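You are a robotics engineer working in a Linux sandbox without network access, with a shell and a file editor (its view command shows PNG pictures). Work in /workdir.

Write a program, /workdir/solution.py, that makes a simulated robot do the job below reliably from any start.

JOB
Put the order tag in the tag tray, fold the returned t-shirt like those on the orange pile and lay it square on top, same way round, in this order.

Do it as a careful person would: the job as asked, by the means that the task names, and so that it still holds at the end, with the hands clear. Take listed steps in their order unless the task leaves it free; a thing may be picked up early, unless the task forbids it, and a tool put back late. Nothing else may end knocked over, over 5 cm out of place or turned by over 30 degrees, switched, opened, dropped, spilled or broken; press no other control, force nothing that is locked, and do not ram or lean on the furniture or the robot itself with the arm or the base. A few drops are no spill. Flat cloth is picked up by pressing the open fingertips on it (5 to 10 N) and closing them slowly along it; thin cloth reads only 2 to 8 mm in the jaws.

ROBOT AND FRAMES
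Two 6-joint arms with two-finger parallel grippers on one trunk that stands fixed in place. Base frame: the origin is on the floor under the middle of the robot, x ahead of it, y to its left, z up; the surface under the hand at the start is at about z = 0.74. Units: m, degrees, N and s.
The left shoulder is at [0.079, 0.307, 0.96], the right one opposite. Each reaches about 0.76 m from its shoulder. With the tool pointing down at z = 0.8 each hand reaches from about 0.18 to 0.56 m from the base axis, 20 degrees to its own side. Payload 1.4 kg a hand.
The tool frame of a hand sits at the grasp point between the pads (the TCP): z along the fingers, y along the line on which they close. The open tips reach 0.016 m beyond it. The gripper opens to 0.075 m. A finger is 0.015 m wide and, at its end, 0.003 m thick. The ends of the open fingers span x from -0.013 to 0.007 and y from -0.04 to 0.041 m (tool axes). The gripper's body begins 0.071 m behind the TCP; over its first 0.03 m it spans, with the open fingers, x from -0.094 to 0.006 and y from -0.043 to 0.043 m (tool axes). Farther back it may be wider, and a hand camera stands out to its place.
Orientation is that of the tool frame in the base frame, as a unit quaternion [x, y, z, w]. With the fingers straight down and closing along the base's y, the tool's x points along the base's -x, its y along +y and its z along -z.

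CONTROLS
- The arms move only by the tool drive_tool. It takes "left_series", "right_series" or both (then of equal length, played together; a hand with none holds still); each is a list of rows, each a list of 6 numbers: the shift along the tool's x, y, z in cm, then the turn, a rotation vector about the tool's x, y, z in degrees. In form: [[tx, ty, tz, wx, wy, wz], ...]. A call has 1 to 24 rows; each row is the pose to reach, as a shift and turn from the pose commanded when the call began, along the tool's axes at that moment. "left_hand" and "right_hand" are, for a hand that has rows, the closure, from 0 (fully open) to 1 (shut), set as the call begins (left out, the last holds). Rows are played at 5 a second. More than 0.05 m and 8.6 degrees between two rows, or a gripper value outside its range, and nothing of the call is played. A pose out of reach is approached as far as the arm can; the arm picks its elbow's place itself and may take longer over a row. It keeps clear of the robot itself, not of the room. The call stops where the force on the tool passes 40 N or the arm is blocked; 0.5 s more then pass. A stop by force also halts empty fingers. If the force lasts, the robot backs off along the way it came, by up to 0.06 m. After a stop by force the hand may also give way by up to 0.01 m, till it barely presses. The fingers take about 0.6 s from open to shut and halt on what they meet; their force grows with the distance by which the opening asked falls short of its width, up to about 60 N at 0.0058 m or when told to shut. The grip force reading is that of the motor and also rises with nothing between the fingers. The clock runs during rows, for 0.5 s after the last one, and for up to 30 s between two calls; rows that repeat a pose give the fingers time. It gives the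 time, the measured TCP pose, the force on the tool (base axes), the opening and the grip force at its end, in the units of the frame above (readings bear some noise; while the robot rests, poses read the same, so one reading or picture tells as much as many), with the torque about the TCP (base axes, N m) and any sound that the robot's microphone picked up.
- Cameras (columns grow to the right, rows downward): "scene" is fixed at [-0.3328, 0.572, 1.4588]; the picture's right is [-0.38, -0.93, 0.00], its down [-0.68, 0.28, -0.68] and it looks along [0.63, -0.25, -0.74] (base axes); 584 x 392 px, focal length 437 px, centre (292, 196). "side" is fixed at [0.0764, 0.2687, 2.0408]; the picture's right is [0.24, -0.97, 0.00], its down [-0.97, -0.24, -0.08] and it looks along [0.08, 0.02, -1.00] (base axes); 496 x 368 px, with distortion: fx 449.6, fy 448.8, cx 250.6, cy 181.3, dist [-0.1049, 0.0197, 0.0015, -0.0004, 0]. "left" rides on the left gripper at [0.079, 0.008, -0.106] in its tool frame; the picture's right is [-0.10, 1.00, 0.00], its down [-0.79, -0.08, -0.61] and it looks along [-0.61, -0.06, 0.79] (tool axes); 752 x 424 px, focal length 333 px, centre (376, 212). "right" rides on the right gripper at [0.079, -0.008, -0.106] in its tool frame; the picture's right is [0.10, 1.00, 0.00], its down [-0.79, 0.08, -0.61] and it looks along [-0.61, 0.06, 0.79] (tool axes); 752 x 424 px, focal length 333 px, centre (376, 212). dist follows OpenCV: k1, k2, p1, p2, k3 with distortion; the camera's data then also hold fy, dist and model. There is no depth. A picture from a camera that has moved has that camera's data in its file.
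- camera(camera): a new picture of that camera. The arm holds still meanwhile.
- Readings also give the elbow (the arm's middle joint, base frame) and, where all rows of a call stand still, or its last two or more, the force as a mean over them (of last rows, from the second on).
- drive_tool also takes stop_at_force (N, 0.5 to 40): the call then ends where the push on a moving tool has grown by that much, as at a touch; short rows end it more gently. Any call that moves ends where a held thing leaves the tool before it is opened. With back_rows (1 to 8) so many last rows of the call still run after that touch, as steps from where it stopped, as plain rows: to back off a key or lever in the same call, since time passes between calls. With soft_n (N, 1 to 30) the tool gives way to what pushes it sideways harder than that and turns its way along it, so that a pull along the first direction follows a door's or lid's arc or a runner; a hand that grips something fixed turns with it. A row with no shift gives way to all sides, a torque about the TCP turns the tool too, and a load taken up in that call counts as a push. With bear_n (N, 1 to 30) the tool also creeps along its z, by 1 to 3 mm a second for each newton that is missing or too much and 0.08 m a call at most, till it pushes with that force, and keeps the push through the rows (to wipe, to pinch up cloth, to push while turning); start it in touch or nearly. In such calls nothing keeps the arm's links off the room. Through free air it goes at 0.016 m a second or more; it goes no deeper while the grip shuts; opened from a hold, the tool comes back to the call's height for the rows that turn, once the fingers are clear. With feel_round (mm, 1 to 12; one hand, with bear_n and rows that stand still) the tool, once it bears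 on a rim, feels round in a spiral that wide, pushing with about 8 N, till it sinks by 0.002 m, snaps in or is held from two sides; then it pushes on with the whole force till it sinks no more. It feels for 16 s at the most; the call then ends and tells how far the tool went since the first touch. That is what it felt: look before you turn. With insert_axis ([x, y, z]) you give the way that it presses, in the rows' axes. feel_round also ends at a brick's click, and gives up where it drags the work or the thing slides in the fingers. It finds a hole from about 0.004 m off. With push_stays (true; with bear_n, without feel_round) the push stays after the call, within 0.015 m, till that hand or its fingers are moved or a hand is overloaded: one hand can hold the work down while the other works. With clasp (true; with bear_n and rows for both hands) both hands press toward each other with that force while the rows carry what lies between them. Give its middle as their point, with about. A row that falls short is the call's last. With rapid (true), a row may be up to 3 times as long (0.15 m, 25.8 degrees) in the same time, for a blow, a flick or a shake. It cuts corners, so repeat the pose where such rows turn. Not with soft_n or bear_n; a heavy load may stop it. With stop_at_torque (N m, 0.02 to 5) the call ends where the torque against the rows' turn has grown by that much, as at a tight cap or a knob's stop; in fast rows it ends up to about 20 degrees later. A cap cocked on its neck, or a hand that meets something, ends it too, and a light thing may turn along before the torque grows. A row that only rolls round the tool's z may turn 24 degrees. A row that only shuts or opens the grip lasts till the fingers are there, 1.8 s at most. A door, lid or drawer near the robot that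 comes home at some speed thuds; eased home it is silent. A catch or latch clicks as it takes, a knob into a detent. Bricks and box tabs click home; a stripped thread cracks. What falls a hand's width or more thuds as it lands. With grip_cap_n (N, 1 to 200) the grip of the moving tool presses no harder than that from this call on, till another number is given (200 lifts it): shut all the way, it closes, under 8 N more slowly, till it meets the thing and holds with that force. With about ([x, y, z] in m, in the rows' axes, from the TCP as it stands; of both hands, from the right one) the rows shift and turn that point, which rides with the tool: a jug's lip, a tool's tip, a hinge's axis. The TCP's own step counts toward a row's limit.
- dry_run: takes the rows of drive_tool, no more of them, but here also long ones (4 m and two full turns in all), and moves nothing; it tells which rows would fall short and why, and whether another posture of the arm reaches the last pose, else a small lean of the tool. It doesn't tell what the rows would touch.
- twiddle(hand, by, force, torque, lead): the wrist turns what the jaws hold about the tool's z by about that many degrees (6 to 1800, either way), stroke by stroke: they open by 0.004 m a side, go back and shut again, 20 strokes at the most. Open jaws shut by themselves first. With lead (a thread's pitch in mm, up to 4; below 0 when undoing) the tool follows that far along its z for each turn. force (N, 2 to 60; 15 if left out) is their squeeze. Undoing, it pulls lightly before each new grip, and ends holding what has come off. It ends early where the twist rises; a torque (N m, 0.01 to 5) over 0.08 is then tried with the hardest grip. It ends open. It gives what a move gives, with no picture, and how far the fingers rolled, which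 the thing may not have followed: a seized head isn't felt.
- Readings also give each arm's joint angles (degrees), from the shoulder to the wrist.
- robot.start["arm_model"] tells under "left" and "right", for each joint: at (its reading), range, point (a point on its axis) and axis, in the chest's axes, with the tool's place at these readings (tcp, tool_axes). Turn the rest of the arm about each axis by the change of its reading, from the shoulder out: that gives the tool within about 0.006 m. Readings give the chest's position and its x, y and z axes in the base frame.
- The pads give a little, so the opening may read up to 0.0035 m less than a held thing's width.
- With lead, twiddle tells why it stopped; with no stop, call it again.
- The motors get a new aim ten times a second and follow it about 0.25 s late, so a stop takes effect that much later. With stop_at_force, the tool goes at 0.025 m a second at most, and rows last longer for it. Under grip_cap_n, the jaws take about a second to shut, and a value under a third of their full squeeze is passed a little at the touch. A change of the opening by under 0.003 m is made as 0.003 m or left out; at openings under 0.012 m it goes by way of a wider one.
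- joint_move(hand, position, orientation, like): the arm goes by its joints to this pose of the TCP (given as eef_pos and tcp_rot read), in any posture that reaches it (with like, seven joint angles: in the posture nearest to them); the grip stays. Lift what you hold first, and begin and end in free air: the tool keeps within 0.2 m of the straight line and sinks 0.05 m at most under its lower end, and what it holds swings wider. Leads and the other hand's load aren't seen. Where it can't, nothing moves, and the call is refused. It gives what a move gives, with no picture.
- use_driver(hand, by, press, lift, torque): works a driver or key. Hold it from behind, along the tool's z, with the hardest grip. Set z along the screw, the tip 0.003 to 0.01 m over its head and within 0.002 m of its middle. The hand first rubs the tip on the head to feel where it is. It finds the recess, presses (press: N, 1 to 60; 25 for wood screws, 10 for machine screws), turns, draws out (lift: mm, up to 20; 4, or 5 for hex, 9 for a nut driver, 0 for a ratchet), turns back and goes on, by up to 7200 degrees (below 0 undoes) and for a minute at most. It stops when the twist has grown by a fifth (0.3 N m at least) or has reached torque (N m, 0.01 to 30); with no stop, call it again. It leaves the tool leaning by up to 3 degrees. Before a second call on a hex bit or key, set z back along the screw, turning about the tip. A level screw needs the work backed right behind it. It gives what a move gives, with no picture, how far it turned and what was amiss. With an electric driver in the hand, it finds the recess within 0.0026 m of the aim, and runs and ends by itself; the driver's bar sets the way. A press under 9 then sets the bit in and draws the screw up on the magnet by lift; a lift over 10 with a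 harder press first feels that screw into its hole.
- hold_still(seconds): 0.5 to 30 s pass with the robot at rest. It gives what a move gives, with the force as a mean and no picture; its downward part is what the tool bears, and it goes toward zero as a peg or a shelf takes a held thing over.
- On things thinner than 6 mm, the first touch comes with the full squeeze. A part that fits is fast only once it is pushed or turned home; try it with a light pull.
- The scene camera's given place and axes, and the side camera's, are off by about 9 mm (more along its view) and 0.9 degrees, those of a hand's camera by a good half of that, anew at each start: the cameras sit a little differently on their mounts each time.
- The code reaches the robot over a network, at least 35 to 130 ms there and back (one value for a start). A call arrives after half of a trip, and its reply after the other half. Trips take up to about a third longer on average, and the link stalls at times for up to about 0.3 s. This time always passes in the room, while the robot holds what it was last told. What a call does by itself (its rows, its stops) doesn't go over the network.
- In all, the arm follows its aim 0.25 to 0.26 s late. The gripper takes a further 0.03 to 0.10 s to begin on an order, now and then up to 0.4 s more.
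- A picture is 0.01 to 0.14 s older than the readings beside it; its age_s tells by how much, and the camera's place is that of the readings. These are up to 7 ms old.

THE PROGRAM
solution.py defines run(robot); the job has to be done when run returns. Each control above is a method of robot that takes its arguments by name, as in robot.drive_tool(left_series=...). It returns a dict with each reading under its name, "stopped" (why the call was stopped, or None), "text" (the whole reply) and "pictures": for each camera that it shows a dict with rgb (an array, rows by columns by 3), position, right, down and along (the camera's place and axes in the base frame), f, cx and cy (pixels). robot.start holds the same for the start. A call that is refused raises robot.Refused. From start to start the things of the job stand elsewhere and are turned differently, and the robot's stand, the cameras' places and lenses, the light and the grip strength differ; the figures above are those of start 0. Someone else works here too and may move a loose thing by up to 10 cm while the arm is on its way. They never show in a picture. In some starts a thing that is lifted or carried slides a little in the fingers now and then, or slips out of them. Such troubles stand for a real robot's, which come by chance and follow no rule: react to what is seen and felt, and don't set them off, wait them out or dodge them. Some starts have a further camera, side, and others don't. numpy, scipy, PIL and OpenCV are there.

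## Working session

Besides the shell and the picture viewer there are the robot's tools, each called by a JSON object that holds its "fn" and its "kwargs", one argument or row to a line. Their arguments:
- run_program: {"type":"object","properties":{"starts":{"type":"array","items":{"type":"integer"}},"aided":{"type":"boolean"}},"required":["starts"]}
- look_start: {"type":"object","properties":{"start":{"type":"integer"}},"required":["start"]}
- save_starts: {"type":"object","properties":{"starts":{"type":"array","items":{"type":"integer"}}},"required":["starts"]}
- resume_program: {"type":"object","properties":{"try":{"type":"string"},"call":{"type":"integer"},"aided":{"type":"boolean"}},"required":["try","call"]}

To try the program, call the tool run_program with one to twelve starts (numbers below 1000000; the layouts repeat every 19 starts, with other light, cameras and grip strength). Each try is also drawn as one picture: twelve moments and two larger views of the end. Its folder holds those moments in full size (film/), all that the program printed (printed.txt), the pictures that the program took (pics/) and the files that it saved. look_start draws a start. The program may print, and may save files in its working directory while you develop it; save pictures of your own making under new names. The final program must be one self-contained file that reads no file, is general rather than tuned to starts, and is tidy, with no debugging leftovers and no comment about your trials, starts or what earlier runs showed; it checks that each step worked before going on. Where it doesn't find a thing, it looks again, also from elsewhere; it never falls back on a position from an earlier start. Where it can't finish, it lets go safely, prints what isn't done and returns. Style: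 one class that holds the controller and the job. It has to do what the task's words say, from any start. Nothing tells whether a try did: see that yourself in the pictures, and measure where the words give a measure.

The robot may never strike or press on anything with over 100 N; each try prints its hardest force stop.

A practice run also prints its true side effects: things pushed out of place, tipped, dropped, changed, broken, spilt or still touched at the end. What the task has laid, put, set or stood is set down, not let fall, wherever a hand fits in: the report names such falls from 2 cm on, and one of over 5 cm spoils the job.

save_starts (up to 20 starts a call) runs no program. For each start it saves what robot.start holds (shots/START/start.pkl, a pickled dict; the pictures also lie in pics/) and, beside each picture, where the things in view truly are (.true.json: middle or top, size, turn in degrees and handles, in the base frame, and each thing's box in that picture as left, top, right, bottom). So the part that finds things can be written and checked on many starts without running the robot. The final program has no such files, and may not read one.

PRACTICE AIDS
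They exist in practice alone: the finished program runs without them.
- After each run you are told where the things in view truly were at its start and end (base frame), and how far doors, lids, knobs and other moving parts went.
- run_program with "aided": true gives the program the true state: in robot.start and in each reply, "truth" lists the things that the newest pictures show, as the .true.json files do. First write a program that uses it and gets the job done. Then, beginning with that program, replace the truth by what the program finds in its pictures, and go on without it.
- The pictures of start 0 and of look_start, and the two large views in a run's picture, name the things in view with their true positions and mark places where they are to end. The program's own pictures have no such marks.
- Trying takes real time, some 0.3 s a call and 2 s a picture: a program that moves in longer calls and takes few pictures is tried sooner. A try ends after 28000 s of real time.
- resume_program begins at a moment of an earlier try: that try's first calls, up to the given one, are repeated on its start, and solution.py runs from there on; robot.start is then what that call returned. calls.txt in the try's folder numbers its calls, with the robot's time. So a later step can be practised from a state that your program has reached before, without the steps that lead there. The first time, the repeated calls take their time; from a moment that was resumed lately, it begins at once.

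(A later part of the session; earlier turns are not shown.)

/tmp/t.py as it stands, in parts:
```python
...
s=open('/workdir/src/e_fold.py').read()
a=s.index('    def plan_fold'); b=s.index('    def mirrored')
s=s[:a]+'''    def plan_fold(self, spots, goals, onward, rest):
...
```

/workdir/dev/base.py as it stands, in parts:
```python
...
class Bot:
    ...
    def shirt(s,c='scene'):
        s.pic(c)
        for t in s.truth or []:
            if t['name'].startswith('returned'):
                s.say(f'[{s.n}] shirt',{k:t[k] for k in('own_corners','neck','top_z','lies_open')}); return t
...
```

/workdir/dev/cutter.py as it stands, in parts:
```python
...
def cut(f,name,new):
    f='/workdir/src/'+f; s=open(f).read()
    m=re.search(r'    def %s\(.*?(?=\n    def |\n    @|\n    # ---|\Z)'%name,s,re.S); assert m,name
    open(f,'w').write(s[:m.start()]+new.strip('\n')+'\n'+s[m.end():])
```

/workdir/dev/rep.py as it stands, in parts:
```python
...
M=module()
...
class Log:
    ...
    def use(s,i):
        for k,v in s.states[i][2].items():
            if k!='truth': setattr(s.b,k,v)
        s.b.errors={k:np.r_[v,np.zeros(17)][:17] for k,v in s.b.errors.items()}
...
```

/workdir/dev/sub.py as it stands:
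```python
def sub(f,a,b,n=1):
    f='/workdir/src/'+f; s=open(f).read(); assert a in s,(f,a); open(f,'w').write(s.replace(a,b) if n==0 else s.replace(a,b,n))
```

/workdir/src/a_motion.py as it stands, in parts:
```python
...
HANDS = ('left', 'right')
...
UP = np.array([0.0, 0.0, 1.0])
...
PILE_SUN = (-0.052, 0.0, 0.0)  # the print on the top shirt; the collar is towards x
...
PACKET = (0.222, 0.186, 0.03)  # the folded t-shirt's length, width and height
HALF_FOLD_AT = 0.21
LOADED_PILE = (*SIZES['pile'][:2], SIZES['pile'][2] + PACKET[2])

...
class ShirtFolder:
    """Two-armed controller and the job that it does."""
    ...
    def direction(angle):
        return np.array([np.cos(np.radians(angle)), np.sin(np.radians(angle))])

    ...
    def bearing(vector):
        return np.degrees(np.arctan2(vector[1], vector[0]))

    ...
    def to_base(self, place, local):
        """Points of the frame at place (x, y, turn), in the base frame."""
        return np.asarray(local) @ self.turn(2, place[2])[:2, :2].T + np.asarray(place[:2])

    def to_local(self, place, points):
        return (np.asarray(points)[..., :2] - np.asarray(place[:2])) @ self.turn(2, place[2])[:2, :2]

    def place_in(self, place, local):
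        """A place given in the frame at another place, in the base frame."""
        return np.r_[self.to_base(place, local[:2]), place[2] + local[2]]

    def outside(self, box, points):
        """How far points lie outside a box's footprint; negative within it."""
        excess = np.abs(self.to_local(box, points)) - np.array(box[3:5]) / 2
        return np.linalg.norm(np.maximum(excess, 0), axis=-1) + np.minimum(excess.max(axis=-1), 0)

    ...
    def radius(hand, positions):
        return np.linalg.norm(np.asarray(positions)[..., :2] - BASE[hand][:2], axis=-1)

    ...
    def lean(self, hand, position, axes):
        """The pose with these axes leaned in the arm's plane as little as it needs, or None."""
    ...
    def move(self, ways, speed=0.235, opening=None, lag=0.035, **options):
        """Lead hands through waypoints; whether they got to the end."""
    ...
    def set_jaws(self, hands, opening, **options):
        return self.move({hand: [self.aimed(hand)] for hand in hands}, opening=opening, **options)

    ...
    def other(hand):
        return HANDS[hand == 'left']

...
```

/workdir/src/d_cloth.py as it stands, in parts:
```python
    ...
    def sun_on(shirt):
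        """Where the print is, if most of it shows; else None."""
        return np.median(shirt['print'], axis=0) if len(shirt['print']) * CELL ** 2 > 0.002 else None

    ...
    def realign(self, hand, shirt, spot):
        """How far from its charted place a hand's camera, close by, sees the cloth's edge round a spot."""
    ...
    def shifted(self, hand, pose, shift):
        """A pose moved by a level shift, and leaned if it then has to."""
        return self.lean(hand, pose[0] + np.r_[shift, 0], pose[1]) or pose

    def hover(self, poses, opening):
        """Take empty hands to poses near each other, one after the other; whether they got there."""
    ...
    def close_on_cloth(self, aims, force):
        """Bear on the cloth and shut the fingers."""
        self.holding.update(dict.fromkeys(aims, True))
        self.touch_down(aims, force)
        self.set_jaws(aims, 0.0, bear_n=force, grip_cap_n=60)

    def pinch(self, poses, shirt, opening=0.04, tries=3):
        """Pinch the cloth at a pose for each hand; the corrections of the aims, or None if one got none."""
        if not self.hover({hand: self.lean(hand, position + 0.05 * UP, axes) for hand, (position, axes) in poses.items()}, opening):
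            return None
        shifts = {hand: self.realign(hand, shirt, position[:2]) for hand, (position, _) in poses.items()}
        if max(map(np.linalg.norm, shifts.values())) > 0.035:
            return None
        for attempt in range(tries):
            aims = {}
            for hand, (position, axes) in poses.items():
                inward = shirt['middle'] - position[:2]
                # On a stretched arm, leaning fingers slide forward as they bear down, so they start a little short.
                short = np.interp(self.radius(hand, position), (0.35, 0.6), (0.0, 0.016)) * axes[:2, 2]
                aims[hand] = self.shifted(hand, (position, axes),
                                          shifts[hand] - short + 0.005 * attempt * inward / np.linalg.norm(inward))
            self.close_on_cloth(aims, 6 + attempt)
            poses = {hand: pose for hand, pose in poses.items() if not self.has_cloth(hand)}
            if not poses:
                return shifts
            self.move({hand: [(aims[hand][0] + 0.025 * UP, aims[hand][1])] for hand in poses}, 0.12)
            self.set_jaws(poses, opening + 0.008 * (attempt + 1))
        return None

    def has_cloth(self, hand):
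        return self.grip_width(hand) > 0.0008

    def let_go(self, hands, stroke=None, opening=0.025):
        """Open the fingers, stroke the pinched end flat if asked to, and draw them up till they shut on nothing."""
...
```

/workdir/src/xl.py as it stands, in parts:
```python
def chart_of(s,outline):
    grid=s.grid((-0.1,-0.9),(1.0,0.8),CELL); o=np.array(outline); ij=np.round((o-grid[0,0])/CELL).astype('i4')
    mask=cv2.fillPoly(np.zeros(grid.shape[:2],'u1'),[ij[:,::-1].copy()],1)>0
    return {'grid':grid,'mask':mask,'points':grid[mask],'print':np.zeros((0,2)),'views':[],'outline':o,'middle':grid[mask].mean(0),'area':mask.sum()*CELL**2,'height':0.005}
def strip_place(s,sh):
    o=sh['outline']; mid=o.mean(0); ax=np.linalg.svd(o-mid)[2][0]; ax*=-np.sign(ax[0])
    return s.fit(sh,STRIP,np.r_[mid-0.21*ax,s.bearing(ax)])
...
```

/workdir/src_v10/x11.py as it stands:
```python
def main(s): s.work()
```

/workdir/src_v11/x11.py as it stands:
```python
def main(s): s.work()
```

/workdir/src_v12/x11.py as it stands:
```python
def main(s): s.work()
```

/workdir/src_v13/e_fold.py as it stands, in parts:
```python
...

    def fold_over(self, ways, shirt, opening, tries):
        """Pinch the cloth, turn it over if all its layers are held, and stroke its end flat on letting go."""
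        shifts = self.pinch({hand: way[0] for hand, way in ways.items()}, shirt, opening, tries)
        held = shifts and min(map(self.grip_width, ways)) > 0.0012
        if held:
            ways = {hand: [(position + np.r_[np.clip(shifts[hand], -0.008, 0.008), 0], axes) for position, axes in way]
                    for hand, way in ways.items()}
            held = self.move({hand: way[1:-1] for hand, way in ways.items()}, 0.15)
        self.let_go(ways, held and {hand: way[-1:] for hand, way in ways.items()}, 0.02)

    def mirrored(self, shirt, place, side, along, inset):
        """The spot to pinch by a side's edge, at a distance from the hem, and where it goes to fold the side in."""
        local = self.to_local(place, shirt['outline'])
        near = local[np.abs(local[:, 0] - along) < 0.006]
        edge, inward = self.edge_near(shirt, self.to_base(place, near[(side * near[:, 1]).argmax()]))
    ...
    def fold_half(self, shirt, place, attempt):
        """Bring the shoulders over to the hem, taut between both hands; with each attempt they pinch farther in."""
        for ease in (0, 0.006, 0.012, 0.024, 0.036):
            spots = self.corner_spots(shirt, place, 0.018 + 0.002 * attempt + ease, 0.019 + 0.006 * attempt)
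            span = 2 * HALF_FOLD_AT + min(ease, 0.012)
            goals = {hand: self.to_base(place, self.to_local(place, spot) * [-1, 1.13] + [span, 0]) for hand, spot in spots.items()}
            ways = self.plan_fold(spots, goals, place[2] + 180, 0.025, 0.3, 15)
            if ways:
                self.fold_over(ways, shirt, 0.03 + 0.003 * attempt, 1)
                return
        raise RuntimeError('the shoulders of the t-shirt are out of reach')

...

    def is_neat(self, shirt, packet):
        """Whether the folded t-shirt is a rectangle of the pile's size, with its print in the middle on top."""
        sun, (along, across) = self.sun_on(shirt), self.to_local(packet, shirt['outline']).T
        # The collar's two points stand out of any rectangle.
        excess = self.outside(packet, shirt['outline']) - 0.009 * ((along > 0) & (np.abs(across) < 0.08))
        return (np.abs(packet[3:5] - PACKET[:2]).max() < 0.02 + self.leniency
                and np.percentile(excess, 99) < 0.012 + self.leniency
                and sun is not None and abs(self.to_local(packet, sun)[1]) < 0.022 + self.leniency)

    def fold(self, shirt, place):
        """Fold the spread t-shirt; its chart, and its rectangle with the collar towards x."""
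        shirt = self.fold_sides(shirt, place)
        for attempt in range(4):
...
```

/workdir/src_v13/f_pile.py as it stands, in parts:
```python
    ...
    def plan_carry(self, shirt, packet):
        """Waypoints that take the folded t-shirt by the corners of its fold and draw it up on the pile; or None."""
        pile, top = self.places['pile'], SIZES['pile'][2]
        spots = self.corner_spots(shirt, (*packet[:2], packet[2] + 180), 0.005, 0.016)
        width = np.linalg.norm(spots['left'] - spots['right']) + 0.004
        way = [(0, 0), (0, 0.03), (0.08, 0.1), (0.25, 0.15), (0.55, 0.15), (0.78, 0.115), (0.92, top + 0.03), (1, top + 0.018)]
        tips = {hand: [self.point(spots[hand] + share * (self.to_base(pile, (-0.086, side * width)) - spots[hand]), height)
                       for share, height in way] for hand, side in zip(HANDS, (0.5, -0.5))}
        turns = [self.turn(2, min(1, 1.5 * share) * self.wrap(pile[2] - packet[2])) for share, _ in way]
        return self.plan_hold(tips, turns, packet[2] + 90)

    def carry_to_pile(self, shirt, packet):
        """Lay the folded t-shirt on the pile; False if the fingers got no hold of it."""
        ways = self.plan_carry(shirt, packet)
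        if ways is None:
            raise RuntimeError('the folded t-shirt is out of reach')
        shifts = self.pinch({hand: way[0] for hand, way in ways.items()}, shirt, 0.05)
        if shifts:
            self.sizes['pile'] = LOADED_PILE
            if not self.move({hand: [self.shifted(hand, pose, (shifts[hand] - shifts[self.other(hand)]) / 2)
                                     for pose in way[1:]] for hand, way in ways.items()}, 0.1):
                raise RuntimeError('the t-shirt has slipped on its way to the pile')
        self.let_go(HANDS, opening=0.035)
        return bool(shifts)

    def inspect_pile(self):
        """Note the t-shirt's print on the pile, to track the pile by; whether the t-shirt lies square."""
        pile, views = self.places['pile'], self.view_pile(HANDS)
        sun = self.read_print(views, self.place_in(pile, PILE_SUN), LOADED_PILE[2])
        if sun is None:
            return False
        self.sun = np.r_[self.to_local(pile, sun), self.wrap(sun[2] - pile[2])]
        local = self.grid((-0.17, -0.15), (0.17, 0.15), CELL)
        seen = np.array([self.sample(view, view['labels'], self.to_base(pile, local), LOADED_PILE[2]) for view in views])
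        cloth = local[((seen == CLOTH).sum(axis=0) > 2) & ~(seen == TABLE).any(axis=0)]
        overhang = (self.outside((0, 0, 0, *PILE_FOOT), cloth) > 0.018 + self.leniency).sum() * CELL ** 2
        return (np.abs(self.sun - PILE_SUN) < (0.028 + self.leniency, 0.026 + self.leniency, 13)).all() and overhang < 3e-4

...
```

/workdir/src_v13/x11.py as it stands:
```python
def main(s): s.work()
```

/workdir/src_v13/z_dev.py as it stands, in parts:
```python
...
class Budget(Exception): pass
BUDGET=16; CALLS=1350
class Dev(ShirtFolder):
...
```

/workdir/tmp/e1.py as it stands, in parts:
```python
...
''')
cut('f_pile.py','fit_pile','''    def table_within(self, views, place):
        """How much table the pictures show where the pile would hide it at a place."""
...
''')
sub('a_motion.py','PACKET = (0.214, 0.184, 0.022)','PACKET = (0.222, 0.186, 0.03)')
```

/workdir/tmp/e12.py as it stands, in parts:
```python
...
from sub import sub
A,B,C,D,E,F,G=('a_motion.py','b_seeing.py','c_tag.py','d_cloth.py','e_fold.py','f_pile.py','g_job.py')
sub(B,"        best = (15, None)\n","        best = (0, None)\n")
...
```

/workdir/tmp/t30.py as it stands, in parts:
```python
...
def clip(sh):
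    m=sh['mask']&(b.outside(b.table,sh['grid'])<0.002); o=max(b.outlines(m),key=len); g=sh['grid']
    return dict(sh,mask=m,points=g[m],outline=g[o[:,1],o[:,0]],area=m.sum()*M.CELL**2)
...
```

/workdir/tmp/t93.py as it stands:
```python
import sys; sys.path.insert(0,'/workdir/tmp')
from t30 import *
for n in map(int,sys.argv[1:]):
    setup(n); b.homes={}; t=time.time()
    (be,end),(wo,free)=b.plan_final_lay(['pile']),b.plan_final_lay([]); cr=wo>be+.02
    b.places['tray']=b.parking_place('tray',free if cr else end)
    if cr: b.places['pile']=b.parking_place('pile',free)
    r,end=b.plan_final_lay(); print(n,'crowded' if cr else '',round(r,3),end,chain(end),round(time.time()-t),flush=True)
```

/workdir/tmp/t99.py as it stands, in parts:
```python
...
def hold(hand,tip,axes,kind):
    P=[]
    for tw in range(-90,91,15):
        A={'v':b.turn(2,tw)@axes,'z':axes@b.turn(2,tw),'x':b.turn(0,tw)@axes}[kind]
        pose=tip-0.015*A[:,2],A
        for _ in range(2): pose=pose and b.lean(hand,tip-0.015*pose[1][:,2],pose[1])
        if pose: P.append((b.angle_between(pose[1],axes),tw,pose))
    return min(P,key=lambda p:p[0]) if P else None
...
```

```bash
cd /workdir; cp -r src src_v14; cd dev; python - <<'P'
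from sub import sub
from cutter import cut
sub('a_motion.py','HALF_FOLD_AT = 0.21\n','HALF_FOLD_AT = 0.203\nSUN_FROM_FOLD = 0.108  # the farthest that the print may lie from the fold\nLAID_SUN = (-0.036, 0.0, 0.0)  # where the print of the piled t-shirt belongs\n')
cut('d_cloth.py','pinch','''
    def pinch(self, poses, shirt, opening=0.04, tries=3):
        """Pinch the cloth at a pose for each hand, farther in with each try; or None if one got none.
        It gives each hand's correction of the chart, and how far in from its aim it took hold."""
        if not self.hover({hand: self.lean(hand, position + 0.05 * UP, axes) for hand, (position, axes) in poses.items()}, opening):
            return None
        shifts, grips = {hand: self.realign(hand, shirt, position[:2]) for hand, (position, _) in poses.items()}, {}
        if max(map(np.linalg.norm, shifts.values())) > 0.035:
            return None
        for attempt in range(tries):
            aims = {}
            for hand, (position, axes) in poses.items():
                inset = 0.007 * attempt * self.direction(self.bearing(shirt['middle'] - position[:2]))
                # On a stretched arm, leaning fingers slide forward as they bear down, so they start a little short.
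                short = np.interp(self.radius(hand, position), (0.35, 0.6), (0.0, 0.016)) * axes[:2, 2]
                aims[hand] = self.shifted(hand, (position, axes), shifts[hand] + inset - short)
                grips[hand] = shifts[hand], inset
            self.close_on_cloth(aims, 6 + attempt)
            poses = {hand: pose for hand, pose in poses.items() if not self.has_cloth(hand)}
            if not poses:
                return grips
            self.move({hand: [(aims[hand][0] + 0.025 * UP, aims[hand][1])] for hand in poses}, 0.12)
            self.set_jaws(poses, opening + 0.007 * (attempt + 1))
        return None
''')
cut('e_fold.py','fold_over','''
    def fold_over(self, ways, shirt, opening, tries):
        """Pinch the cloth, turn it over if all its layers are held, and stroke its end flat on letting go."""
        grips = self.pinch({hand: way[0] for hand, way in ways.items()}, shirt, opening, tries)
        held = grips and min(map(self.grip_width, ways)) > 0.0012
        if held:
            for hand, (shift, inset) in grips.items():
                onward = self.direction(self.bearing(ways[hand][-2][0] - ways[hand][0][0]))
                insets = np.linspace(inset, inset - 2 * onward * (onward @ inset), len(ways[hand]))
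                ways[hand] = [(position + np.r_[np.clip(shift, -0.008, 0.008) + inset, 0], axes)
                              for (position, axes), inset in zip(ways[hand], insets)]
            held = self.move({hand: way[1:-1] for hand, way in ways.items()}, 0.15)
        self.let_go(ways, held and {hand: way[-1:] for hand, way in ways.items()}, 0.02)
''')
sub('e_fold.py','0.018 + 0.002 * attempt + ease, 0.019 + 0.006 * attempt','0.021 + 0.002 * attempt + ease, 0.019 + 0.004 * attempt')
sub('e_fold.py','place[2] + 180, 0.025, 0.3, 15)','place[2] + 180, 0.025, 0.2, 15)')
sub('e_fold.py','0.03 + 0.003 * attempt, 1)','0.03 + 0.003 * attempt, 3)')
cut('e_fold.py','is_neat','''
    def is_neat(self, shirt, packet):
        """Whether the folded t-shirt is a rectangle of the pile's size, with its print on top where the pile has it."""
        sun, (along, across) = self.sun_on(shirt), self.to_local(packet, shirt['outline']).T
        if sun is None:
            return False
        sun = self.to_local(packet, sun)
        # The collar's two points stand out of any rectangle.
        excess = self.outside(packet, shirt['outline']) - 0.009 * ((along > 0) & (np.abs(across) < 0.08))
        return max(np.abs(packet[3:5] - PACKET[:2]).max() - 0.02, np.percentile(excess, 99) - 0.012,
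                   abs(sun[1]) - 0.022, sun[0] + packet[3] / 2 - SUN_FROM_FOLD) < self.leniency
''')
sub('f_pile.py','''        width = np.linalg.norm(spots['left'] - spots['right']) + 0.004
''','''        width = np.linalg.norm(spots['left'] - spots['right']) + 0.004
        # With a long upper half it goes farther, so that it overhangs at neither end.
        upper = self.to_local(packet, self.sun_on(shirt))[0] + packet[3] / 2
        end = -0.086 - np.clip(upper / 2 - 0.037, 0, 0.014)
''')
sub('f_pile.py','self.to_base(pile, (-0.086, side * width))','self.to_base(pile, (end, side * width))')
sub('f_pile.py','''        shifts = self.pinch({hand: way[0] for hand, way in ways.items()}, shirt, 0.05)
        if shifts:
            self.sizes['pile'] = LOADED_PILE
            if not self.move({hand: [self.shifted(hand, pose, (shifts[hand] - shifts[self.other(hand)]) / 2)
                                     for pose in way[1:]] for hand, way in ways.items()}, 0.1):
                raise RuntimeError('the t-shirt has slipped on its way to the pile')
        self.let_go(HANDS, opening=0.035)
        return bool(shifts)
''','''        grips = self.pinch({hand: way[0] for hand, way in ways.items()}, shirt, 0.05)
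        if grips:
            self.sizes['pile'] = LOADED_PILE
            common = np.mean([shift for shift, _ in grips.values()], axis=0)
            if not self.move({hand: [self.shifted(hand, pose, shift - common + inset) for pose in ways[hand][1:]]
                              for hand, (shift, inset) in grips.items()}, 0.1):
                raise RuntimeError('the t-shirt has slipped on its way to the pile')
        self.let_go(HANDS, opening=0.035)
        return bool(grips)
''')
sub('f_pile.py','self.place_in(pile, PILE_SUN), LOADED_PILE[2])','self.place_in(pile, LAID_SUN), LOADED_PILE[2])')
sub('f_pile.py','(np.abs(self.sun - PILE_SUN) < (0.028 + self.leniency,','(np.abs(self.sun - LAID_SUN) < (0.022 + self.leniency,')
P
cd ..; grep -n "self.pinch(" src/[a-h]*.py; grep -n "def read_print" -A45 src/b_seeing.py; ./mk.sh src/x11.py; cat tmp/t101.py; cat tmp/t30.py | head -30
```

```text
src/d_cloth.py:507:                if self.pinch({hand: choices[0][1]}, shirt):
src/d_cloth.py:530:        width = self.pinch(poses, shirt) and self.lift_and_stretch(lift)
src/e_fold.py:22:        grips = self.pinch({hand: way[0] for hand, way in ways.items()}, shirt, opening, tries)
src/f_pile.py:325:        grips = self.pinch({hand: way[0] for hand, way in ways.items()}, shirt, 0.05)
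152:    def read_print(self, views, guess, height):
153-        """The place of the print on a folded shirt, near a guess, with the nearest turn that its rays allow; or None."""
154-        near, far = (self.grid((-half, -half), (half + 0.001, half + 0.001), 0.002) for half in (0.072, 0.2))
155-        radii, angles = np.linalg.norm(near, axis=-1), SUN_RAYS * np.arctan2(near[..., 1], near[..., 0])
156-        ring, disc = np.abs(radii - 0.051) < 0.019, radii < 0.026
157-        kernels = np.float32([ring * np.cos(angles) / ring.sum(), ring * np.sin(angles) / ring.sum(), disc / disc.sum()])
158-        likely, found = np.exp(-(far ** 2).sum(axis=-1) / 0.15 ** 2), []
159-        for view in views:
160-            printed = np.float32(self.sample(view, view['labels'], self.to_base(guess, far), height) == PRINT)
161-            cos, sin, filled = (cv2.filter2D(printed, -1, kernel, borderType=cv2.BORDER_CONSTANT).ravel() for kernel in kernels)
162-            best = (np.hypot(cos, sin) * filled * likely.ravel()).argmax()
163-            if np.hypot(cos[best], sin[best]) > 0.04 and filled[best] > 0.25:
164-                found.append([*far.reshape(-1, 2)[best], cos[best], sin[best]])
165-        if 2 * len(found) <= len(views) or np.ptp(found, axis=0)[:2].max() > 0.05:
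166-            return None
167-        mean = np.mean(found, axis=0)
168-        return self.place_in(guess, (*mean[:2], self.bearing(-mean[2:]) / SUN_RAYS))
169-
170-    def shape_misfit(self, view, eye, thing, place, blob):
171-        """How many pixels a patch's edge, and the print in it, lie from where a thing at a place has them."""
172-        local = (self.solid(thing, place) - eye[0]) @ eye[1].T
173-        flat = local[:, :2] / np.maximum(local[:, 2:], 0.02)
174-        hull = flat[cv2.convexHull(flat.astype(np.float32), returnPoints=False)[:, 0]]
175-        normals = (np.roll(hull, -1, axis=0) - hull) @ [[0, -1], [1, 0]]
176-        normals /= np.linalg.norm(normals, axis=1, keepdims=True) + 1e-12
177-        misses = (blob['rays'][:, :2] @ normals.T - (hull * normals).sum(axis=1)).max(axis=1) * view['focal'][0] + 0.5
178-        if blob['sun'] is None:
179-            return misses
180-        sun = eye[1] @ (self.point(self.to_base(place, self.sun[:2]), self.sizes[thing][2]) - eye[0])
181-        return np.r_[misses, np.tile((blob['sun'][:2] - sun[:2] / max(sun[2], 0.02)) * view['focal'], 20)]
182-
183-    def table_rim(self, view):
184-        """Rays along the borders of the table's colour that no thing of the job makes."""
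185-        labels = view['labels']
186-        keep = ~self.morph(self.morph((labels == TRAY) | (labels == TAG) | (view['red'] > 0.3), cv2.MORPH_OPEN, 3),
187-                           cv2.MORPH_DILATE, 15)
188-        keep[:4], keep[-4:], keep[:, :4], keep[:, -4:] = False, False, False, False
189-        rim = [outline for outline in self.outlines(self.morph(labels == TABLE, cv2.MORPH_OPEN, 5)) if len(outline) > 150]
190-        rim = np.vstack(rim + [np.zeros((0, 2), int)])
191-        rays = self.rays_of(view, rim[keep[rim[:, 1], rim[:, 0]]])
192-        return self.thinned(rays[np.abs(self.rim_misfit(view, self.eye(view), self.table, rays)) < 30], 150)
193-
194-    def rim_misfit(self, view, eye, table, rays):
195-        """How many pixels the rays pass from the nearest edge of the table."""
196-        corners = self.to_base(table, np.array([[1, 1], [1, -1], [-1, -1], [-1, 1]]) * np.array(table[3:5]) / 2)
197-        corners = (np.c_[corners, np.full(4, TABLE_Z)] - eye[0]) @ eye[1].T
import sys,re; sys.path.insert(0,'/workdir/dev')
from rep import *
for run in sys.argv[1:]:
  for d in sorted(glob.glob('/workdir/runs/'+run+'_start*')):
    tr=open(d+'/trace.txt').read().split('\n')
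    if not any('INSPECT' in l for l in tr): continue
    L=Log(d,-1); b=L.b
    for i,(n,tag,x) in enumerate(L.states):
        if tag!='laid': continue
        j=max(k for k in range(i) if L.states[k][1]=='packet'); m0=L.states[j][0]
        l=[l for l in tr if l.startswith(f'[{m0}]') and 'PACKET' in l][0]
        m=re.match(r'\[(\d+)\] \S+ PACKET (\w+) \[(.*?)\] out',l); pk=np.array(m[3].split(),float)
        L.use(j); x=[x for k,t,x in L.data if t=='shirt' and k<=m0][-1]
        sun=np.median(x['print'],axis=0); s=b.to_local(pk,sun)
        J=[l for l in tr if l.startswith(f'[{n}]') and 'JUDGE' in l][0]; C=np.array(eval(re.search(r'corners (\[\[.*?\]\])',J)[1])); neck=eval(re.search(r'neck (\[.*?\])',J)[1])
        print(d[-12:],n,'L',round(1000*pk[3]),'sun2fold',round(1000*(s[0]+pk[3]/2)),'sun2far',round(1000*(pk[3]/2-s[0])),'y',round(1000*s[1]),'| pile sun',np.round(1000*L.states[i][2]['sun'][:2]),'fold',np.sort(C[:,0])[:2],'far',np.sort(C[:,0])[2:],'neck',neck,'y',np.sort(C[:,1]),J.split('top')[-1])
import sys; sys.path.insert(0,'/workdir/tmp')
from t8 import *
def clip(sh):
    m=sh['mask']&(b.outside(b.table,sh['grid'])<0.002); o=max(b.outlines(m),key=len); g=sh['grid']
    return dict(sh,mask=m,points=g[m],outline=g[o[:,1],o[:,0]],area=m.sum()*M.CELL**2)
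def chain(end,turns=(0,)):
    p=np.r_[b.to_base(end,(0.03,0)),end[2]+180]; sh=clip(synth(b.to_base(p,M.SHIRT))); out=[]
    way=-b.direction(end[2]); P=[b.pair(end[:2]+a*way,end[2],0.29,h) for a,h in b.descent(0.42,0.42)]+[b.pair(end[:2]-0.025*way,end[2],0.29,0.02)]
    out.append('lay '+''.join('x' if not all(q.values()) else 'g' if b.arms_gap(q)<0.02 else '.' for q in P))
    def fo(ways,*a):
        out.append(''.join(f"{h[0]}{tl(w[0])}@{b.to_local(p,w[0][0]+0.015*w[0][1][:,2])[0]:.2f} " for h,w in ways.items())); return True
    b.fold_over=fo
    for side in (1,-1):
        fl=b.flaps(sh,p,side,.012); k=len(out); b.fold_flaps(sh,fl,p[2]-90*side,True); len(out)>k or out.append('NONE')
        if out[-1].count('@')<2:
            out.pop()
            for f in fl: b.fold_flaps(sh,[f],p[2]-90*side,True) or out.append('NONE')
        out.append('|')
    st=synth(b.to_base(p,M.STRIP))
    try: b.fold_half(st,p,0)
    except RuntimeError: out.append('NOHALF')
    pk=np.r_[b.to_base(p,(0.103,0)),end[2],.215,.186]; ps=synth(b.to_base(pk,np.array([(1,1),(1,-1),(-1,-1),(-1,1)])*[.1075,.093])); keep=b.places['pile']
    for d in turns:
        b.places['pile']=b.place_in(b.place_in(pk,(-.1075,0,d)),(-.1145-.035-.09*abs(np.sin(np.radians(d))),0,0)); w=b.plan_carry(ps,pk)
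        out.append(f"c{d}:{w and [tl(x[-1]) for x in w.values()]} {-b.outside(b.table,b.places['pile']):.2f}")
    b.places['pile']=keep
    return 'area %.3f '%sh['area']+' '.join(out)
if __name__=='__main__':
    n=int(sys.argv[1]); setup(n); s=1 if n in(1,6) else -1; b.places['tray']=np.array([.3,-s*.9,0]); b.places['pile']=np.array([.1,-s*.8,0])
    for e in eval(sys.argv[2]):
```

```bash
cd /workdir; sed -i 's/CALLS=1350/CALLS=1150/' src/z_dev.py; ./mk.sh src/x11.py; sed -i "s/; keep=b.places\['pile'\]$/; keep=b.places['pile']; ps['print']=ps['points'][np.linalg.norm(ps['points']-b.to_base(pk,(-.025,0)),axis=1)<.04]/" tmp/t30.py; cd dev; (OMP_NUM_THREADS=1 timeout 250 python ../tmp/t93.py 0 4 9 > ../tmp/a.txt 2>&1 &) ; OMP_NUM_THREADS=1 timeout 250 python ../tmp/t93.py 1 6 2; cat ../tmp/a.txt
OMP_NUM_THREADS=1 python - <<'P'
from rep import *
import time
L=Log('/workdir/runs/042_start109',-1); b=L.b; n=465; L.use([i for i,s in enumerate(L.states) if s[0]==n][0])
sh=M.chart_of(b,[x for k,t,x in L.data if t=='shirt' and k<=n][-1]['outline']); pl=M.strip_place(b,sh)
b.hover=lambda *a:True; b.realign=lambda *a:np.array([.002,.001]); b.close_on_cloth=lambda aims,f:print('close',{h:np.round(p[0],3) for h,p in aims.items()})
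it=iter([True,False,False,True]); b.has_cloth=lambda h:next(it); b.grip_width=lambda h:.003; b.set_jaws=lambda *a,**k:True
b.move=lambda w,*a,**k:print('move',{h:[np.round(p[0],3).tolist() for p in x] for h,x in w.items()}) or True
b.let_go=lambda *a:print('letgo',a[1] and {h:np.round(x[0][0],3) for h,x in a[1].items()})
b.pinch=lambda *a,**k:M.ShirtFolder.pinch(b,*a,**k)
b.fold_half(sh,pl,0)
P
```

```text
1  -0.011 [ 0.66 -0.12 20.  ] area 0.141 lay ........x r36@0.05  r4@0.32  | l36@0.03 r20@0.27  | l28@0.40 r20@0.40  c0:[22, 28] 0.15 15
6  -0.02 [ 0.64 -0.15 20.  ] area 0.137 lay ......... r36@0.03  r4@0.32  | l36@0.03 r20@0.25  | l20@0.40 r28@0.40  c0:[25, 20] 0.12 11
2  0.004 [0.63 0.   0.  ] area 0.144 lay ......... l36@0.32 r36@0.03  | l36@0.04 r36@0.32  | l36@0.41 r4@0.41  c0:[21, 21] 0.13 15
0 crowded -0.005 [  0.66   0.12 -20.  ] area 0.144 lay ........x l4@0.32 r36@0.03  | l36@0.05  l4@0.32  | l12@0.40 r28@0.40  c0:[28, 22] 0.19 22
4  0.004 [0.63 0.   0.  ] area 0.144 lay ......... l36@0.32 r36@0.03  | l36@0.04 r36@0.32  | l36@0.41 r4@0.41  c0:[21, 21] 0.08 15Traceback (most recent call last):
  File "<stdin>", line 4, in <module>
AttributeError: module 'sol' has no attribute 'chart_of'
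```

```bash
cd /workdir; cat tmp/a.txt; ./mk.sh src/xl.py src/x11.py; cd dev
OMP_NUM_THREADS=1 python - <<'P'
from rep import *
import time
L=Log('/workdir/runs/042_start109',-1); b=L.b; n=465; L.use([i for i,s in enumerate(L.states) if s[0]==n][0])
sh=M.chart_of(b,[x for k,t,x in L.data if t=='shirt' and k<=n][-1]['outline']); pl=M.strip_place(b,sh)
b.hover=lambda *a:True; b.realign=lambda *a:np.array([.002,.001]); b.close_on_cloth=lambda aims,f:print('close',{h:np.round(p[0],3) for h,p in aims.items()})
it=iter([True,False,False,True]); b.has_cloth=lambda h:next(it); b.grip_width=lambda h:.003; b.set_jaws=lambda *a,**k:True
b.move=lambda w,*a,**k:print('move',{h:[np.round(p[0],3).tolist() for p in x] for h,x in w.items()}) or True
b.let_go=lambda *a:print('letgo',a[1] and {h:np.round(x[0][0],3) for h,x in a[1].items()})
b.pinch=lambda *a,**k:M.ShirtFolder.pinch(b,*a,**k)
b.fold_half(sh,pl,0)
P
cd ..; ./mk.sh src/x11.py
```

```text
0 crowded -0.005 [  0.66   0.12 -20.  ] area 0.144 lay ........x l4@0.32 r36@0.03  | l36@0.05  l4@0.32  | l12@0.40 r28@0.40  c0:[28, 22] 0.19 22
4  0.004 [0.63 0.   0.  ] area 0.144 lay ......... l36@0.32 r36@0.03  | l36@0.04 r36@0.32  | l36@0.41 r4@0.41  c0:[21, 21] 0.08 15
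9  -0.001 [0.66 0.   0.  ] area 0.144 lay ......... l36@0.32 r36@0.05  | l36@0.06 r36@0.32  | l28@0.41 r36@0.41  c0:[13, 20] 0.07 14
close {'left': array([0.269, 0.098, 0.753]), 'right': array([ 0.254, -0.043,  0.755])}
move {'right': [[0.254, -0.043, 0.78]]}
close {'right': array([ 0.26 , -0.041,  0.755])}
move {'right': [[0.26, -0.041, 0.78]]}
close {'right': array([ 0.267, -0.039,  0.755])}
move {'left': [[0.285, 0.098, 0.772], [0.35, 0.097, 0.811], [0.43, 0.097, 0.844], [0.506, 0.098, 0.85], [0.582, 0.098, 0.825], [0.657, 0.099, 0.782]], 'right': [[0.28, -0.04, 0.774], [0.344, -0.043, 0.815], [0.423, -0.048, 0.85], [0.499, -0.055, 0.856], [0.573, -0.062, 0.828], [0.648, -0.067, 0.783]]}
letgo {'left': array([0.685, 0.105, 0.781]), 'right': array([ 0.671, -0.076,  0.782])}
```

{"fn": "run_program", "kwargs": {
  "starts": [113,114,115,116,117,118,119,120,121,123,125,127],
  "aided": true
}}

```text
start 113: the program ran to its end; ended at 1291 s after 909 calls; force stops 0; side effects: rn tee on the floor; picture: runs/049_start113/film.png
truly, at the start (base frame, m): order tag middle [0.334, 0.178, 0.749], turned -40.0 degrees; tray top [0.514, 0.204, 0.744], turned -177.0 degrees; returned t-shirt middle [0.466, -0.232, 0.762], its own corners (two of the hem, then the upper outer ends) [[0.417, -0.257, 0.743], [0.47, -0.226, 0.742], [0.5, -0.293, 0.741], [0.419, -0.118, 0.742]], the middle of its top edge [0.511, -0.196, 0.742], 22% lying open; tag tray middle [0.514, 0.204, 0.757], turned -177.0 degrees
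truly, at the end (base frame, m): order tag middle [0.523, 0.206, 0.753], turned -104.0 degrees; tray top [0.519, 0.205, 0.744], turned -177.0 degrees; returned t-shirt middle [0.255, -0.425, 0.034], its own corners (two of the hem, then the upper outer ends) [[0.234, -0.437, 0.001], [0.312, -0.414, 0.001], [0.31, -0.469, 0.032], [0.233, -0.375, 0.002]], the middle of its top edge [0.258, -0.345, 0.03], 16% lying open; ear plug box middle [0.43, 0.723, 0.783], turned -88.0 degrees; folded orange t-shirt middle [0.58, -0.548, 0.792], turned -64.0 degrees
Not done: fold and pile (the t-shirt is not to be seen).

start 114: the program ran to its end; ended at 1028 s after 699 calls; force stops 1, the hardest at 48 N; side effects: none; picture: runs/049_start114/film.png
truly, at the start (base frame, m): order tag middle [0.008, 0.515, 0.749], turned 1.0 degrees; tray top [0.163, 0.573, 0.744], turned -45.0 degrees; returned t-shirt middle [0.397, 0.339, 0.762], its own corners (two of the hem, then the upper outer ends) [[0.373, 0.289, 0.743], [0.397, 0.346, 0.742], [0.462, 0.311, 0.741], [0.291, 0.401, 0.742]], the middle of its top edge [0.411, 0.395, 0.742], 22% lying open; tag tray middle [0.163, 0.573, 0.757], turned -45.0 degrees; folded orange t-shirt middle [0.654, 0.029, 0.792], turned -69.0 degrees; folded orange t-shirt middle [0.657, 0.024, 0.771], turned -67.0 degrees; folded orange t-shirt middle [0.659, 0.033, 0.75], turned -70.0 degrees
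truly, at the end (base frame, m): order tag middle [0.165, 0.577, 0.753], turned -21.0 degrees; tray top [0.163, 0.573, 0.744], turned -45.0 degrees; returned t-shirt middle [0.633, 0.021, 0.816], its own corners (two of the hem, then the upper outer ends) [[0.725, 0.079, 0.814], [0.739, 0.017, 0.811], [0.623, -0.011, 0.817], [0.616, 0.045, 0.807]], the middle of its top edge [0.735, 0.05, 0.81], 27% lying open; tag tray middle [0.163, 0.573, 0.757], turned -45.0 degrees

start 115: the program ran to its end; ended at 1408 s after 896 calls; force stops 0; side effects: rn tray was pushed out of place; picture: runs/049_start115/film.png
truly, at the start (base frame, m): order tag middle [0.455, -0.061, 0.749], turned 67.0 degrees; tray top [0.6, -0.139, 0.744], turned 154.0 degrees; returned t-shirt middle [0.317, -0.415, 0.762], its own corners (two of the hem, then the upper outer ends) [[0.265, -0.396, 0.743], [0.324, -0.414, 0.742], [0.297, -0.482, 0.741], [0.367, -0.303, 0.742]], the middle of its top edge [0.374, -0.423, 0.742], 22% lying open; folded orange t-shirt middle [0.177, -0.623, 0.792], turned -102.0 degrees; folded orange t-shirt middle [0.175, -0.633, 0.771], turned -101.0 degrees; folded orange t-shirt middle [0.182, -0.628, 0.75], turned -104.0 degrees
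truly, at the end (base frame, m): order tag middle [0.448, -0.665, 0.753], turned 17.0 degrees; tray top [0.458, -0.663, 0.744], turned 153.0 degrees; returned t-shirt middle [0.61, -0.148, 0.755], its own corners (two of the hem, then the upper outer ends) [[0.69, -0.115, 0.755], [0.709, -0.142, 0.75], [0.631, -0.167, 0.755], [0.544, -0.074, 0.752]], the middle of its top edge [0.698, -0.103, 0.75], 26% lying open; folded orange t-shirt middle [0.177, -0.623, 0.792], turned -102.0 degrees; folded orange t-shirt middle [0.175, -0.633, 0.771], turned -101.0 degrees; folded orange t-shirt middle [0.182, -0.628, 0.75], turned -104.0 degrees; tag tray middle [0.458, -0.663, 0.757], turned 153.0 degrees

start 116: the program ran to its end; ended at 730 s after 481 calls; force stops 0; side effects: none; picture: runs/049_start116/film.png
truly, at the start (base frame, m): order tag middle [0.247, 0.316, 0.749], turned -34.0 degrees; tray top [0.426, 0.266, 0.744], turned -46.0 degrees; returned t-shirt middle [0.374, -0.103, 0.762], its own corners (two of the hem, then the upper outer ends) [[0.319, -0.107, 0.743], [0.38, -0.099, 0.742], [0.382, -0.173, 0.741], [0.375, 0.02, 0.742]], the middle of its top edge [0.429, -0.087, 0.742], 22% lying open; tag tray middle [0.426, 0.266, 0.757], turned -46.0 degrees
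truly, at the end (base frame, m): order tag middle [0.428, 0.265, 0.753], turned -94.0 degrees; tray top [0.425, 0.265, 0.744], turned -46.0 degrees; returned t-shirt middle [0.532, -0.376, 0.815], its own corners (two of the hem, then the upper outer ends) [[0.58, -0.307, 0.811], [0.623, -0.358, 0.812], [0.541, -0.406, 0.815], [0.529, -0.357, 0.807]], the middle of its top edge [0.638, -0.325, 0.804], 29% lying open; tag tray middle [0.425, 0.265, 0.757], turned -46.0 degrees; folded orange t-shirt middle [0.543, -0.365, 0.792], turned -60.0 degrees; folded orange t-shirt middle [0.551, -0.376, 0.771], turned -59.0 degrees; folded orange t-shirt middle [0.55, -0.369, 0.75], turned -62.0 degrees

start 117: the program ran to its end; ended at 1567 s after 1073 calls; force stops 0; side effects: none; picture: runs/049_start117/film.png
truly, at the start (base frame, m): order tag middle [0.508, 0.039, 0.749], turned 97.0 degrees; tray top [0.57, 0.19, 0.744], turned -90.0 degrees; returned t-shirt middle [0.52, -0.231, 0.762], its own corners (two of the hem, then the upper outer ends) [[0.484, -0.273, 0.743], [0.521, -0.224, 0.742], [0.576, -0.273, 0.741], [0.432, -0.145, 0.742]], the middle of its top edge [0.547, -0.18, 0.742], 22% lying open; tag tray middle [0.57, 0.19, 0.757], turned -90.0 degrees
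truly, at the end (base frame, m): order tag middle [0.573, 0.161, 0.753], turned 94.0 degrees; tray top [0.572, 0.186, 0.744], turned -90.0 degrees; returned t-shirt middle [0.531, -0.614, 0.815], its own corners (two of the hem, then the upper outer ends) [[0.651, -0.609, 0.81], [0.581, -0.706, 0.815], [0.537, -0.608, 0.82], [0.546, -0.573, 0.811]], the middle of its top edge [0.635, -0.645, 0.805], 28% lying open; ear plug box middle [0.43, 0.723, 0.783], turned -88.0 degrees; folded orange t-shirt middle [0.541, -0.62, 0.792], turned -117.0 degrees; folded orange t-shirt middle [0.538, -0.63, 0.771], turned -116.0 degrees

start 118: the program ran to its end; ended at 1092 s after 749 calls; force stops 0; side effects: none; picture: runs/049_start118/film.png
truly, at the start (base frame, m): order tag middle [0.39, 0.147, 0.749], turned 71.0 degrees; tray top [0.52, 0.24, 0.744], turned -90.0 degrees; returned t-shirt middle [0.519, -0.112, 0.762], its own corners (two of the hem, then the upper outer ends) [[0.477, -0.148, 0.743], [0.522, -0.106, 0.742], [0.567, -0.163, 0.741], [0.447, -0.013, 0.742]], the middle of its top edge [0.554, -0.066, 0.742], 22% lying open; ear plug box middle [0.38, 0.773, 0.783], turned -88.0 degrees; ear plug box middle [0.47, 0.773, 0.783], turned -88.0 degrees
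truly, at the end (base frame, m): order tag middle [0.526, 0.243, 0.753], turned 130.0 degrees; tray top [0.523, 0.24, 0.744], turned -89.0 degrees; returned t-shirt middle [0.538, -0.467, 0.816], its own corners (two of the hem, then the upper outer ends) [[0.657, -0.435, 0.816], [0.616, -0.51, 0.817], [0.532, -0.523, 0.826], [0.533, -0.428, 0.82]], the middle of its top edge [0.637, -0.495, 0.81], 26% lying open; folded orange t-shirt middle [0.544, -0.467, 0.792], turned -103.0 degrees; folded orange t-shirt middle [0.55, -0.488, 0.771], turned -101.0 degrees; ear plug box middle [0.38, 0.773, 0.783], turned -88.0 degrees; folded orange t-shirt middle [0.549, -0.485, 0.75], turned -101.0 degrees

start 119: the program ran to its end; ended at 865 s after 615 calls; force stops 0; side effects: none; picture: runs/049_start119/film.png
truly, at the start (base frame, m): order tag middle [0.308, -0.063, 0.749], turned -10.0 degrees; tray top [0.406, 0.225, 0.744], turned -5.0 degrees; returned t-shirt middle [0.447, -0.23, 0.762], its own corners (two of the hem, then the upper outer ends) [[0.392, -0.236, 0.743], [0.453, -0.226, 0.742], [0.458, -0.299, 0.741], [0.443, -0.107, 0.742]], the middle of its top edge [0.502, -0.212, 0.742], 22% lying open; tag tray middle [0.406, 0.225, 0.757], turned -5.0 degrees; folded orange t-shirt middle [0.497, -0.552, 0.792], turned -106.0 degrees; folded orange t-shirt middle [0.498, -0.564, 0.771], turned -105.0 degrees; folded orange t-shirt middle [0.505, -0.557, 0.75], turned -108.0 degrees
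truly, at the end (base frame, m): order tag middle [0.416, 0.226, 0.753], turned 80.0 degrees; tray top [0.41, 0.226, 0.744], turned -4.0 degrees; returned t-shirt middle [0.485, -0.544, 0.815], its own corners (two of the hem, then the upper outer ends) [[0.58, -0.533, 0.812], [0.554, -0.592, 0.815], [0.466, -0.592, 0.811], [0.492, -0.506, 0.81]], the middle of its top edge [0.59, -0.583, 0.803], 27% lying open; ear plug box middle [0.38, 0.673, 0.783], turned -88.0 degrees; folded orange t-shirt middle [0.485, -0.539, 0.792], turned -106.0 degrees; folded orange t-shirt middle [0.494, -0.556, 0.771], turned -104.0 degrees; folded orange t-shirt middle [0.493, -0.556, 0.75], turned -104.0 degrees; ear plug box middle [0.47, 0.673, 0.783], turned -88.0 degrees; tag tray middle [0.41, 0.226, 0.757], turned -4.0 degrees; loose tea box middle [0.38, 0.759, 0.786], turned -90.0 degrees; candle bulb box middle [0.47, 0.759, 0.788], turned -90.0 degrees

start 120: the program ran to its end; ended at 1181 s after 769 calls; force stops 0; side effects: rn tray was pushed out of place; picture: runs/049_start120/film.png
truly, at the start (base frame, m): order tag middle [0.358, -0.201, 0.749], turned -40.0 degrees; tray top [0.611, -0.144, 0.744], turned 47.0 degrees; returned t-shirt middle [0.305, -0.424, 0.762], its own corners (two of the hem, then the upper outer ends) [[0.251, -0.412, 0.743], [0.312, -0.421, 0.742], [0.294, -0.493, 0.741], [0.339, -0.305, 0.742]], the middle of its top edge [0.363, -0.423, 0.742], 22% lying open; tag tray middle [0.611, -0.144, 0.757], turned 47.0 degrees; folded orange t-shirt middle [0.092, -0.699, 0.792], turned -148.0 degrees; folded orange t-shirt middle [0.083, -0.71, 0.771], turned -146.0 degrees
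truly, at the end (base frame, m): order tag middle [0.395, -0.708, 0.753], turned -146.0 degrees; tray top [0.403, -0.709, 0.744], turned 63.0 degrees; returned t-shirt middle [0.434, -0.326, 0.744], its own corners (two of the hem, then the upper outer ends) [[0.407, -0.613, 0.742], [0.668, -0.433, 0.749], [0.548, -0.116, 0.75], [0.412, -0.279, 0.743]], the middle of its top edge [0.301, -0.168, 0.742], 82% lying open; folded orange t-shirt middle [0.092, -0.699, 0.792], turned -148.0 degrees; folded orange t-shirt middle [0.083, -0.71, 0.771], turned -146.0 degrees; folded orange t-shirt middle [0.092, -0.71, 0.75], turned -149.0 degrees; tag tray middle [0.403, -0.709, 0.757], turned 63.0 degrees

start 121: the program ran to its end; ended at 516 s after 473 calls; force stops 0; side effects: none; picture: runs/049_start121/film.png
truly, at the start (base frame, m): order tag middle [0.062, 0.477, 0.749], turned 97.0 degrees; tray top [0.163, 0.573, 0.744], turned -45.0 degrees; returned t-shirt middle [0.438, 0.234, 0.762], its own corners (two of the hem, then the upper outer ends) [[0.426, 0.18, 0.743], [0.436, 0.241, 0.742], [0.507, 0.223, 0.741], [0.319, 0.268, 0.742]], the middle of its top edge [0.437, 0.292, 0.742], 22% lying open; tag tray middle [0.163, 0.573, 0.757], turned -45.0 degrees; folded orange t-shirt middle [0.661, 0.065, 0.792], turned -13.0 degrees; folded orange t-shirt middle [0.671, 0.064, 0.771], turned -11.0 degrees; folded orange t-shirt middle [0.667, 0.07, 0.75], turned -14.0 degrees
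truly, at the end (base frame, m): order tag middle [0.062, 0.477, 0.749], turned 97.0 degrees; tray top [0.191, 0.55, 0.744], turned -41.0 degrees; returned t-shirt middle [0.438, 0.234, 0.762], its own corners (two of the hem, then the upper outer ends) [[0.426, 0.18, 0.743], [0.436, 0.241, 0.742], [0.507, 0.223, 0.741], [0.319, 0.268, 0.742]], the middle of its top edge [0.437, 0.292, 0.742], 22% lying open; tag tray middle [0.191, 0.55, 0.757], turned -41.0 degrees
Not done: put tag in tray (the tag is not in the tray).
Not begun: fold and pile.

start 123: the program ran to its end; ended at 1486 s after 1000 calls; force stops 1, the hardest at 40 N; side effects: none; picture: runs/049_start123/film.png
truly, at the start (base frame, m): order tag middle [0.377, 0.306, 0.749], turned -157.0 degrees; tray top [0.57, 0.24, 0.744], turned -90.0 degrees; returned t-shirt middle [0.564, -0.151, 0.762], its own corners (two of the hem, then the upper outer ends) [[0.509, -0.155, 0.743], [0.57, -0.147, 0.742], [0.573, -0.221, 0.741], [0.563, -0.028, 0.742]], the middle of its top edge [0.619, -0.134, 0.742], 22% lying open; tag tray middle [0.57, 0.24, 0.757], turned -90.0 degrees; folded orange t-shirt middle [0.526, -0.443, 0.792], turned -66.0 degrees
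truly, at the end (base frame, m): order tag middle [0.558, 0.242, 0.753], turned -173.0 degrees; tray top [0.571, 0.24, 0.744], turned -90.0 degrees; returned t-shirt middle [0.523, -0.432, 0.816], its own corners (two of the hem, then the upper outer ends) [[0.592, -0.371, 0.807], [0.608, -0.433, 0.813], [0.554, -0.442, 0.816], [0.485, -0.381, 0.814]], the middle of its top edge [0.621, -0.381, 0.804], 27% lying open; folded orange t-shirt middle [0.526, -0.425, 0.792], turned -66.0 degrees; folded orange t-shirt middle [0.542, -0.437, 0.771], turned -63.0 degrees; folded orange t-shirt middle [0.541, -0.437, 0.75], turned -63.0 degrees; ear plug box middle [0.43, 0.773, 0.783], turned -88.0 degrees

start 125: the program ran to its end; ended at 1659 s after 1093 calls; force stops 0; side effects: none; picture: runs/049_start125/film.png
truly, at the start (base frame, m): order tag middle [0.348, -0.02, 0.749], turned -177.0 degrees; tray top [0.52, 0.14, 0.744], turned -90.0 degrees; returned t-shirt middle [0.444, -0.234, 0.762], its own corners (two of the hem, then the upper outer ends) [[0.389, -0.239, 0.743], [0.45, -0.23, 0.742], [0.453, -0.304, 0.741], [0.443, -0.111, 0.742]], the middle of its top edge [0.499, -0.217, 0.742], 22% lying open; tag tray middle [0.52, 0.14, 0.757], turned -90.0 degrees
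truly, at the end (base frame, m): order tag middle [0.528, 0.135, 0.753], turned -168.0 degrees; tray top [0.523, 0.139, 0.744], turned -90.0 degrees; returned t-shirt middle [0.487, -0.598, 0.816], its own corners (two of the hem, then the upper outer ends) [[0.579, -0.598, 0.812], [0.559, -0.621, 0.812], [0.462, -0.632, 0.811], [0.519, -0.594, 0.819]], the middle of its top edge [0.587, -0.659, 0.804], 27% lying open; folded orange t-shirt middle [0.502, -0.606, 0.792], turned -119.0 degrees; folded orange t-shirt middle [0.499, -0.614, 0.771], turned -118.0 degrees; folded orange t-shirt middle [0.499, -0.614, 0.75], turned -118.0 degrees

start 127: the program ran to its end; ended at 1390 s after 943 calls; force stops 0; side effects: none; picture: runs/049_start127/film.png
truly, at the start (base frame, m): order tag middle [0.33, 0.279, 0.749], turned -76.0 degrees; tray top [0.52, 0.24, 0.744], turned -90.0 degrees; returned t-shirt middle [0.403, -0.171, 0.762], its own corners (two of the hem, then the upper outer ends) [[0.35, -0.188, 0.743], [0.408, -0.166, 0.742], [0.427, -0.237, 0.741], [0.376, -0.052, 0.742]], the middle of its top edge [0.453, -0.143, 0.742], 22% lying open; tag tray middle [0.52, 0.24, 0.757], turned -90.0 degrees
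truly, at the end (base frame, m): order tag middle [0.521, 0.238, 0.753], turned -97.0 degrees; tray top [0.52, 0.238, 0.744], turned -90.0 degrees; returned t-shirt middle [0.596, -0.521, 0.816], its own corners (two of the hem, then the upper outer ends) [[0.671, -0.493, 0.812], [0.669, -0.545, 0.814], [0.631, -0.567, 0.812], [0.606, -0.583, 0.814]], the middle of its top edge [0.716, -0.532, 0.81], 27% lying open; ear plug box middle [0.38, 0.773, 0.783], turned -88.0 degrees
```

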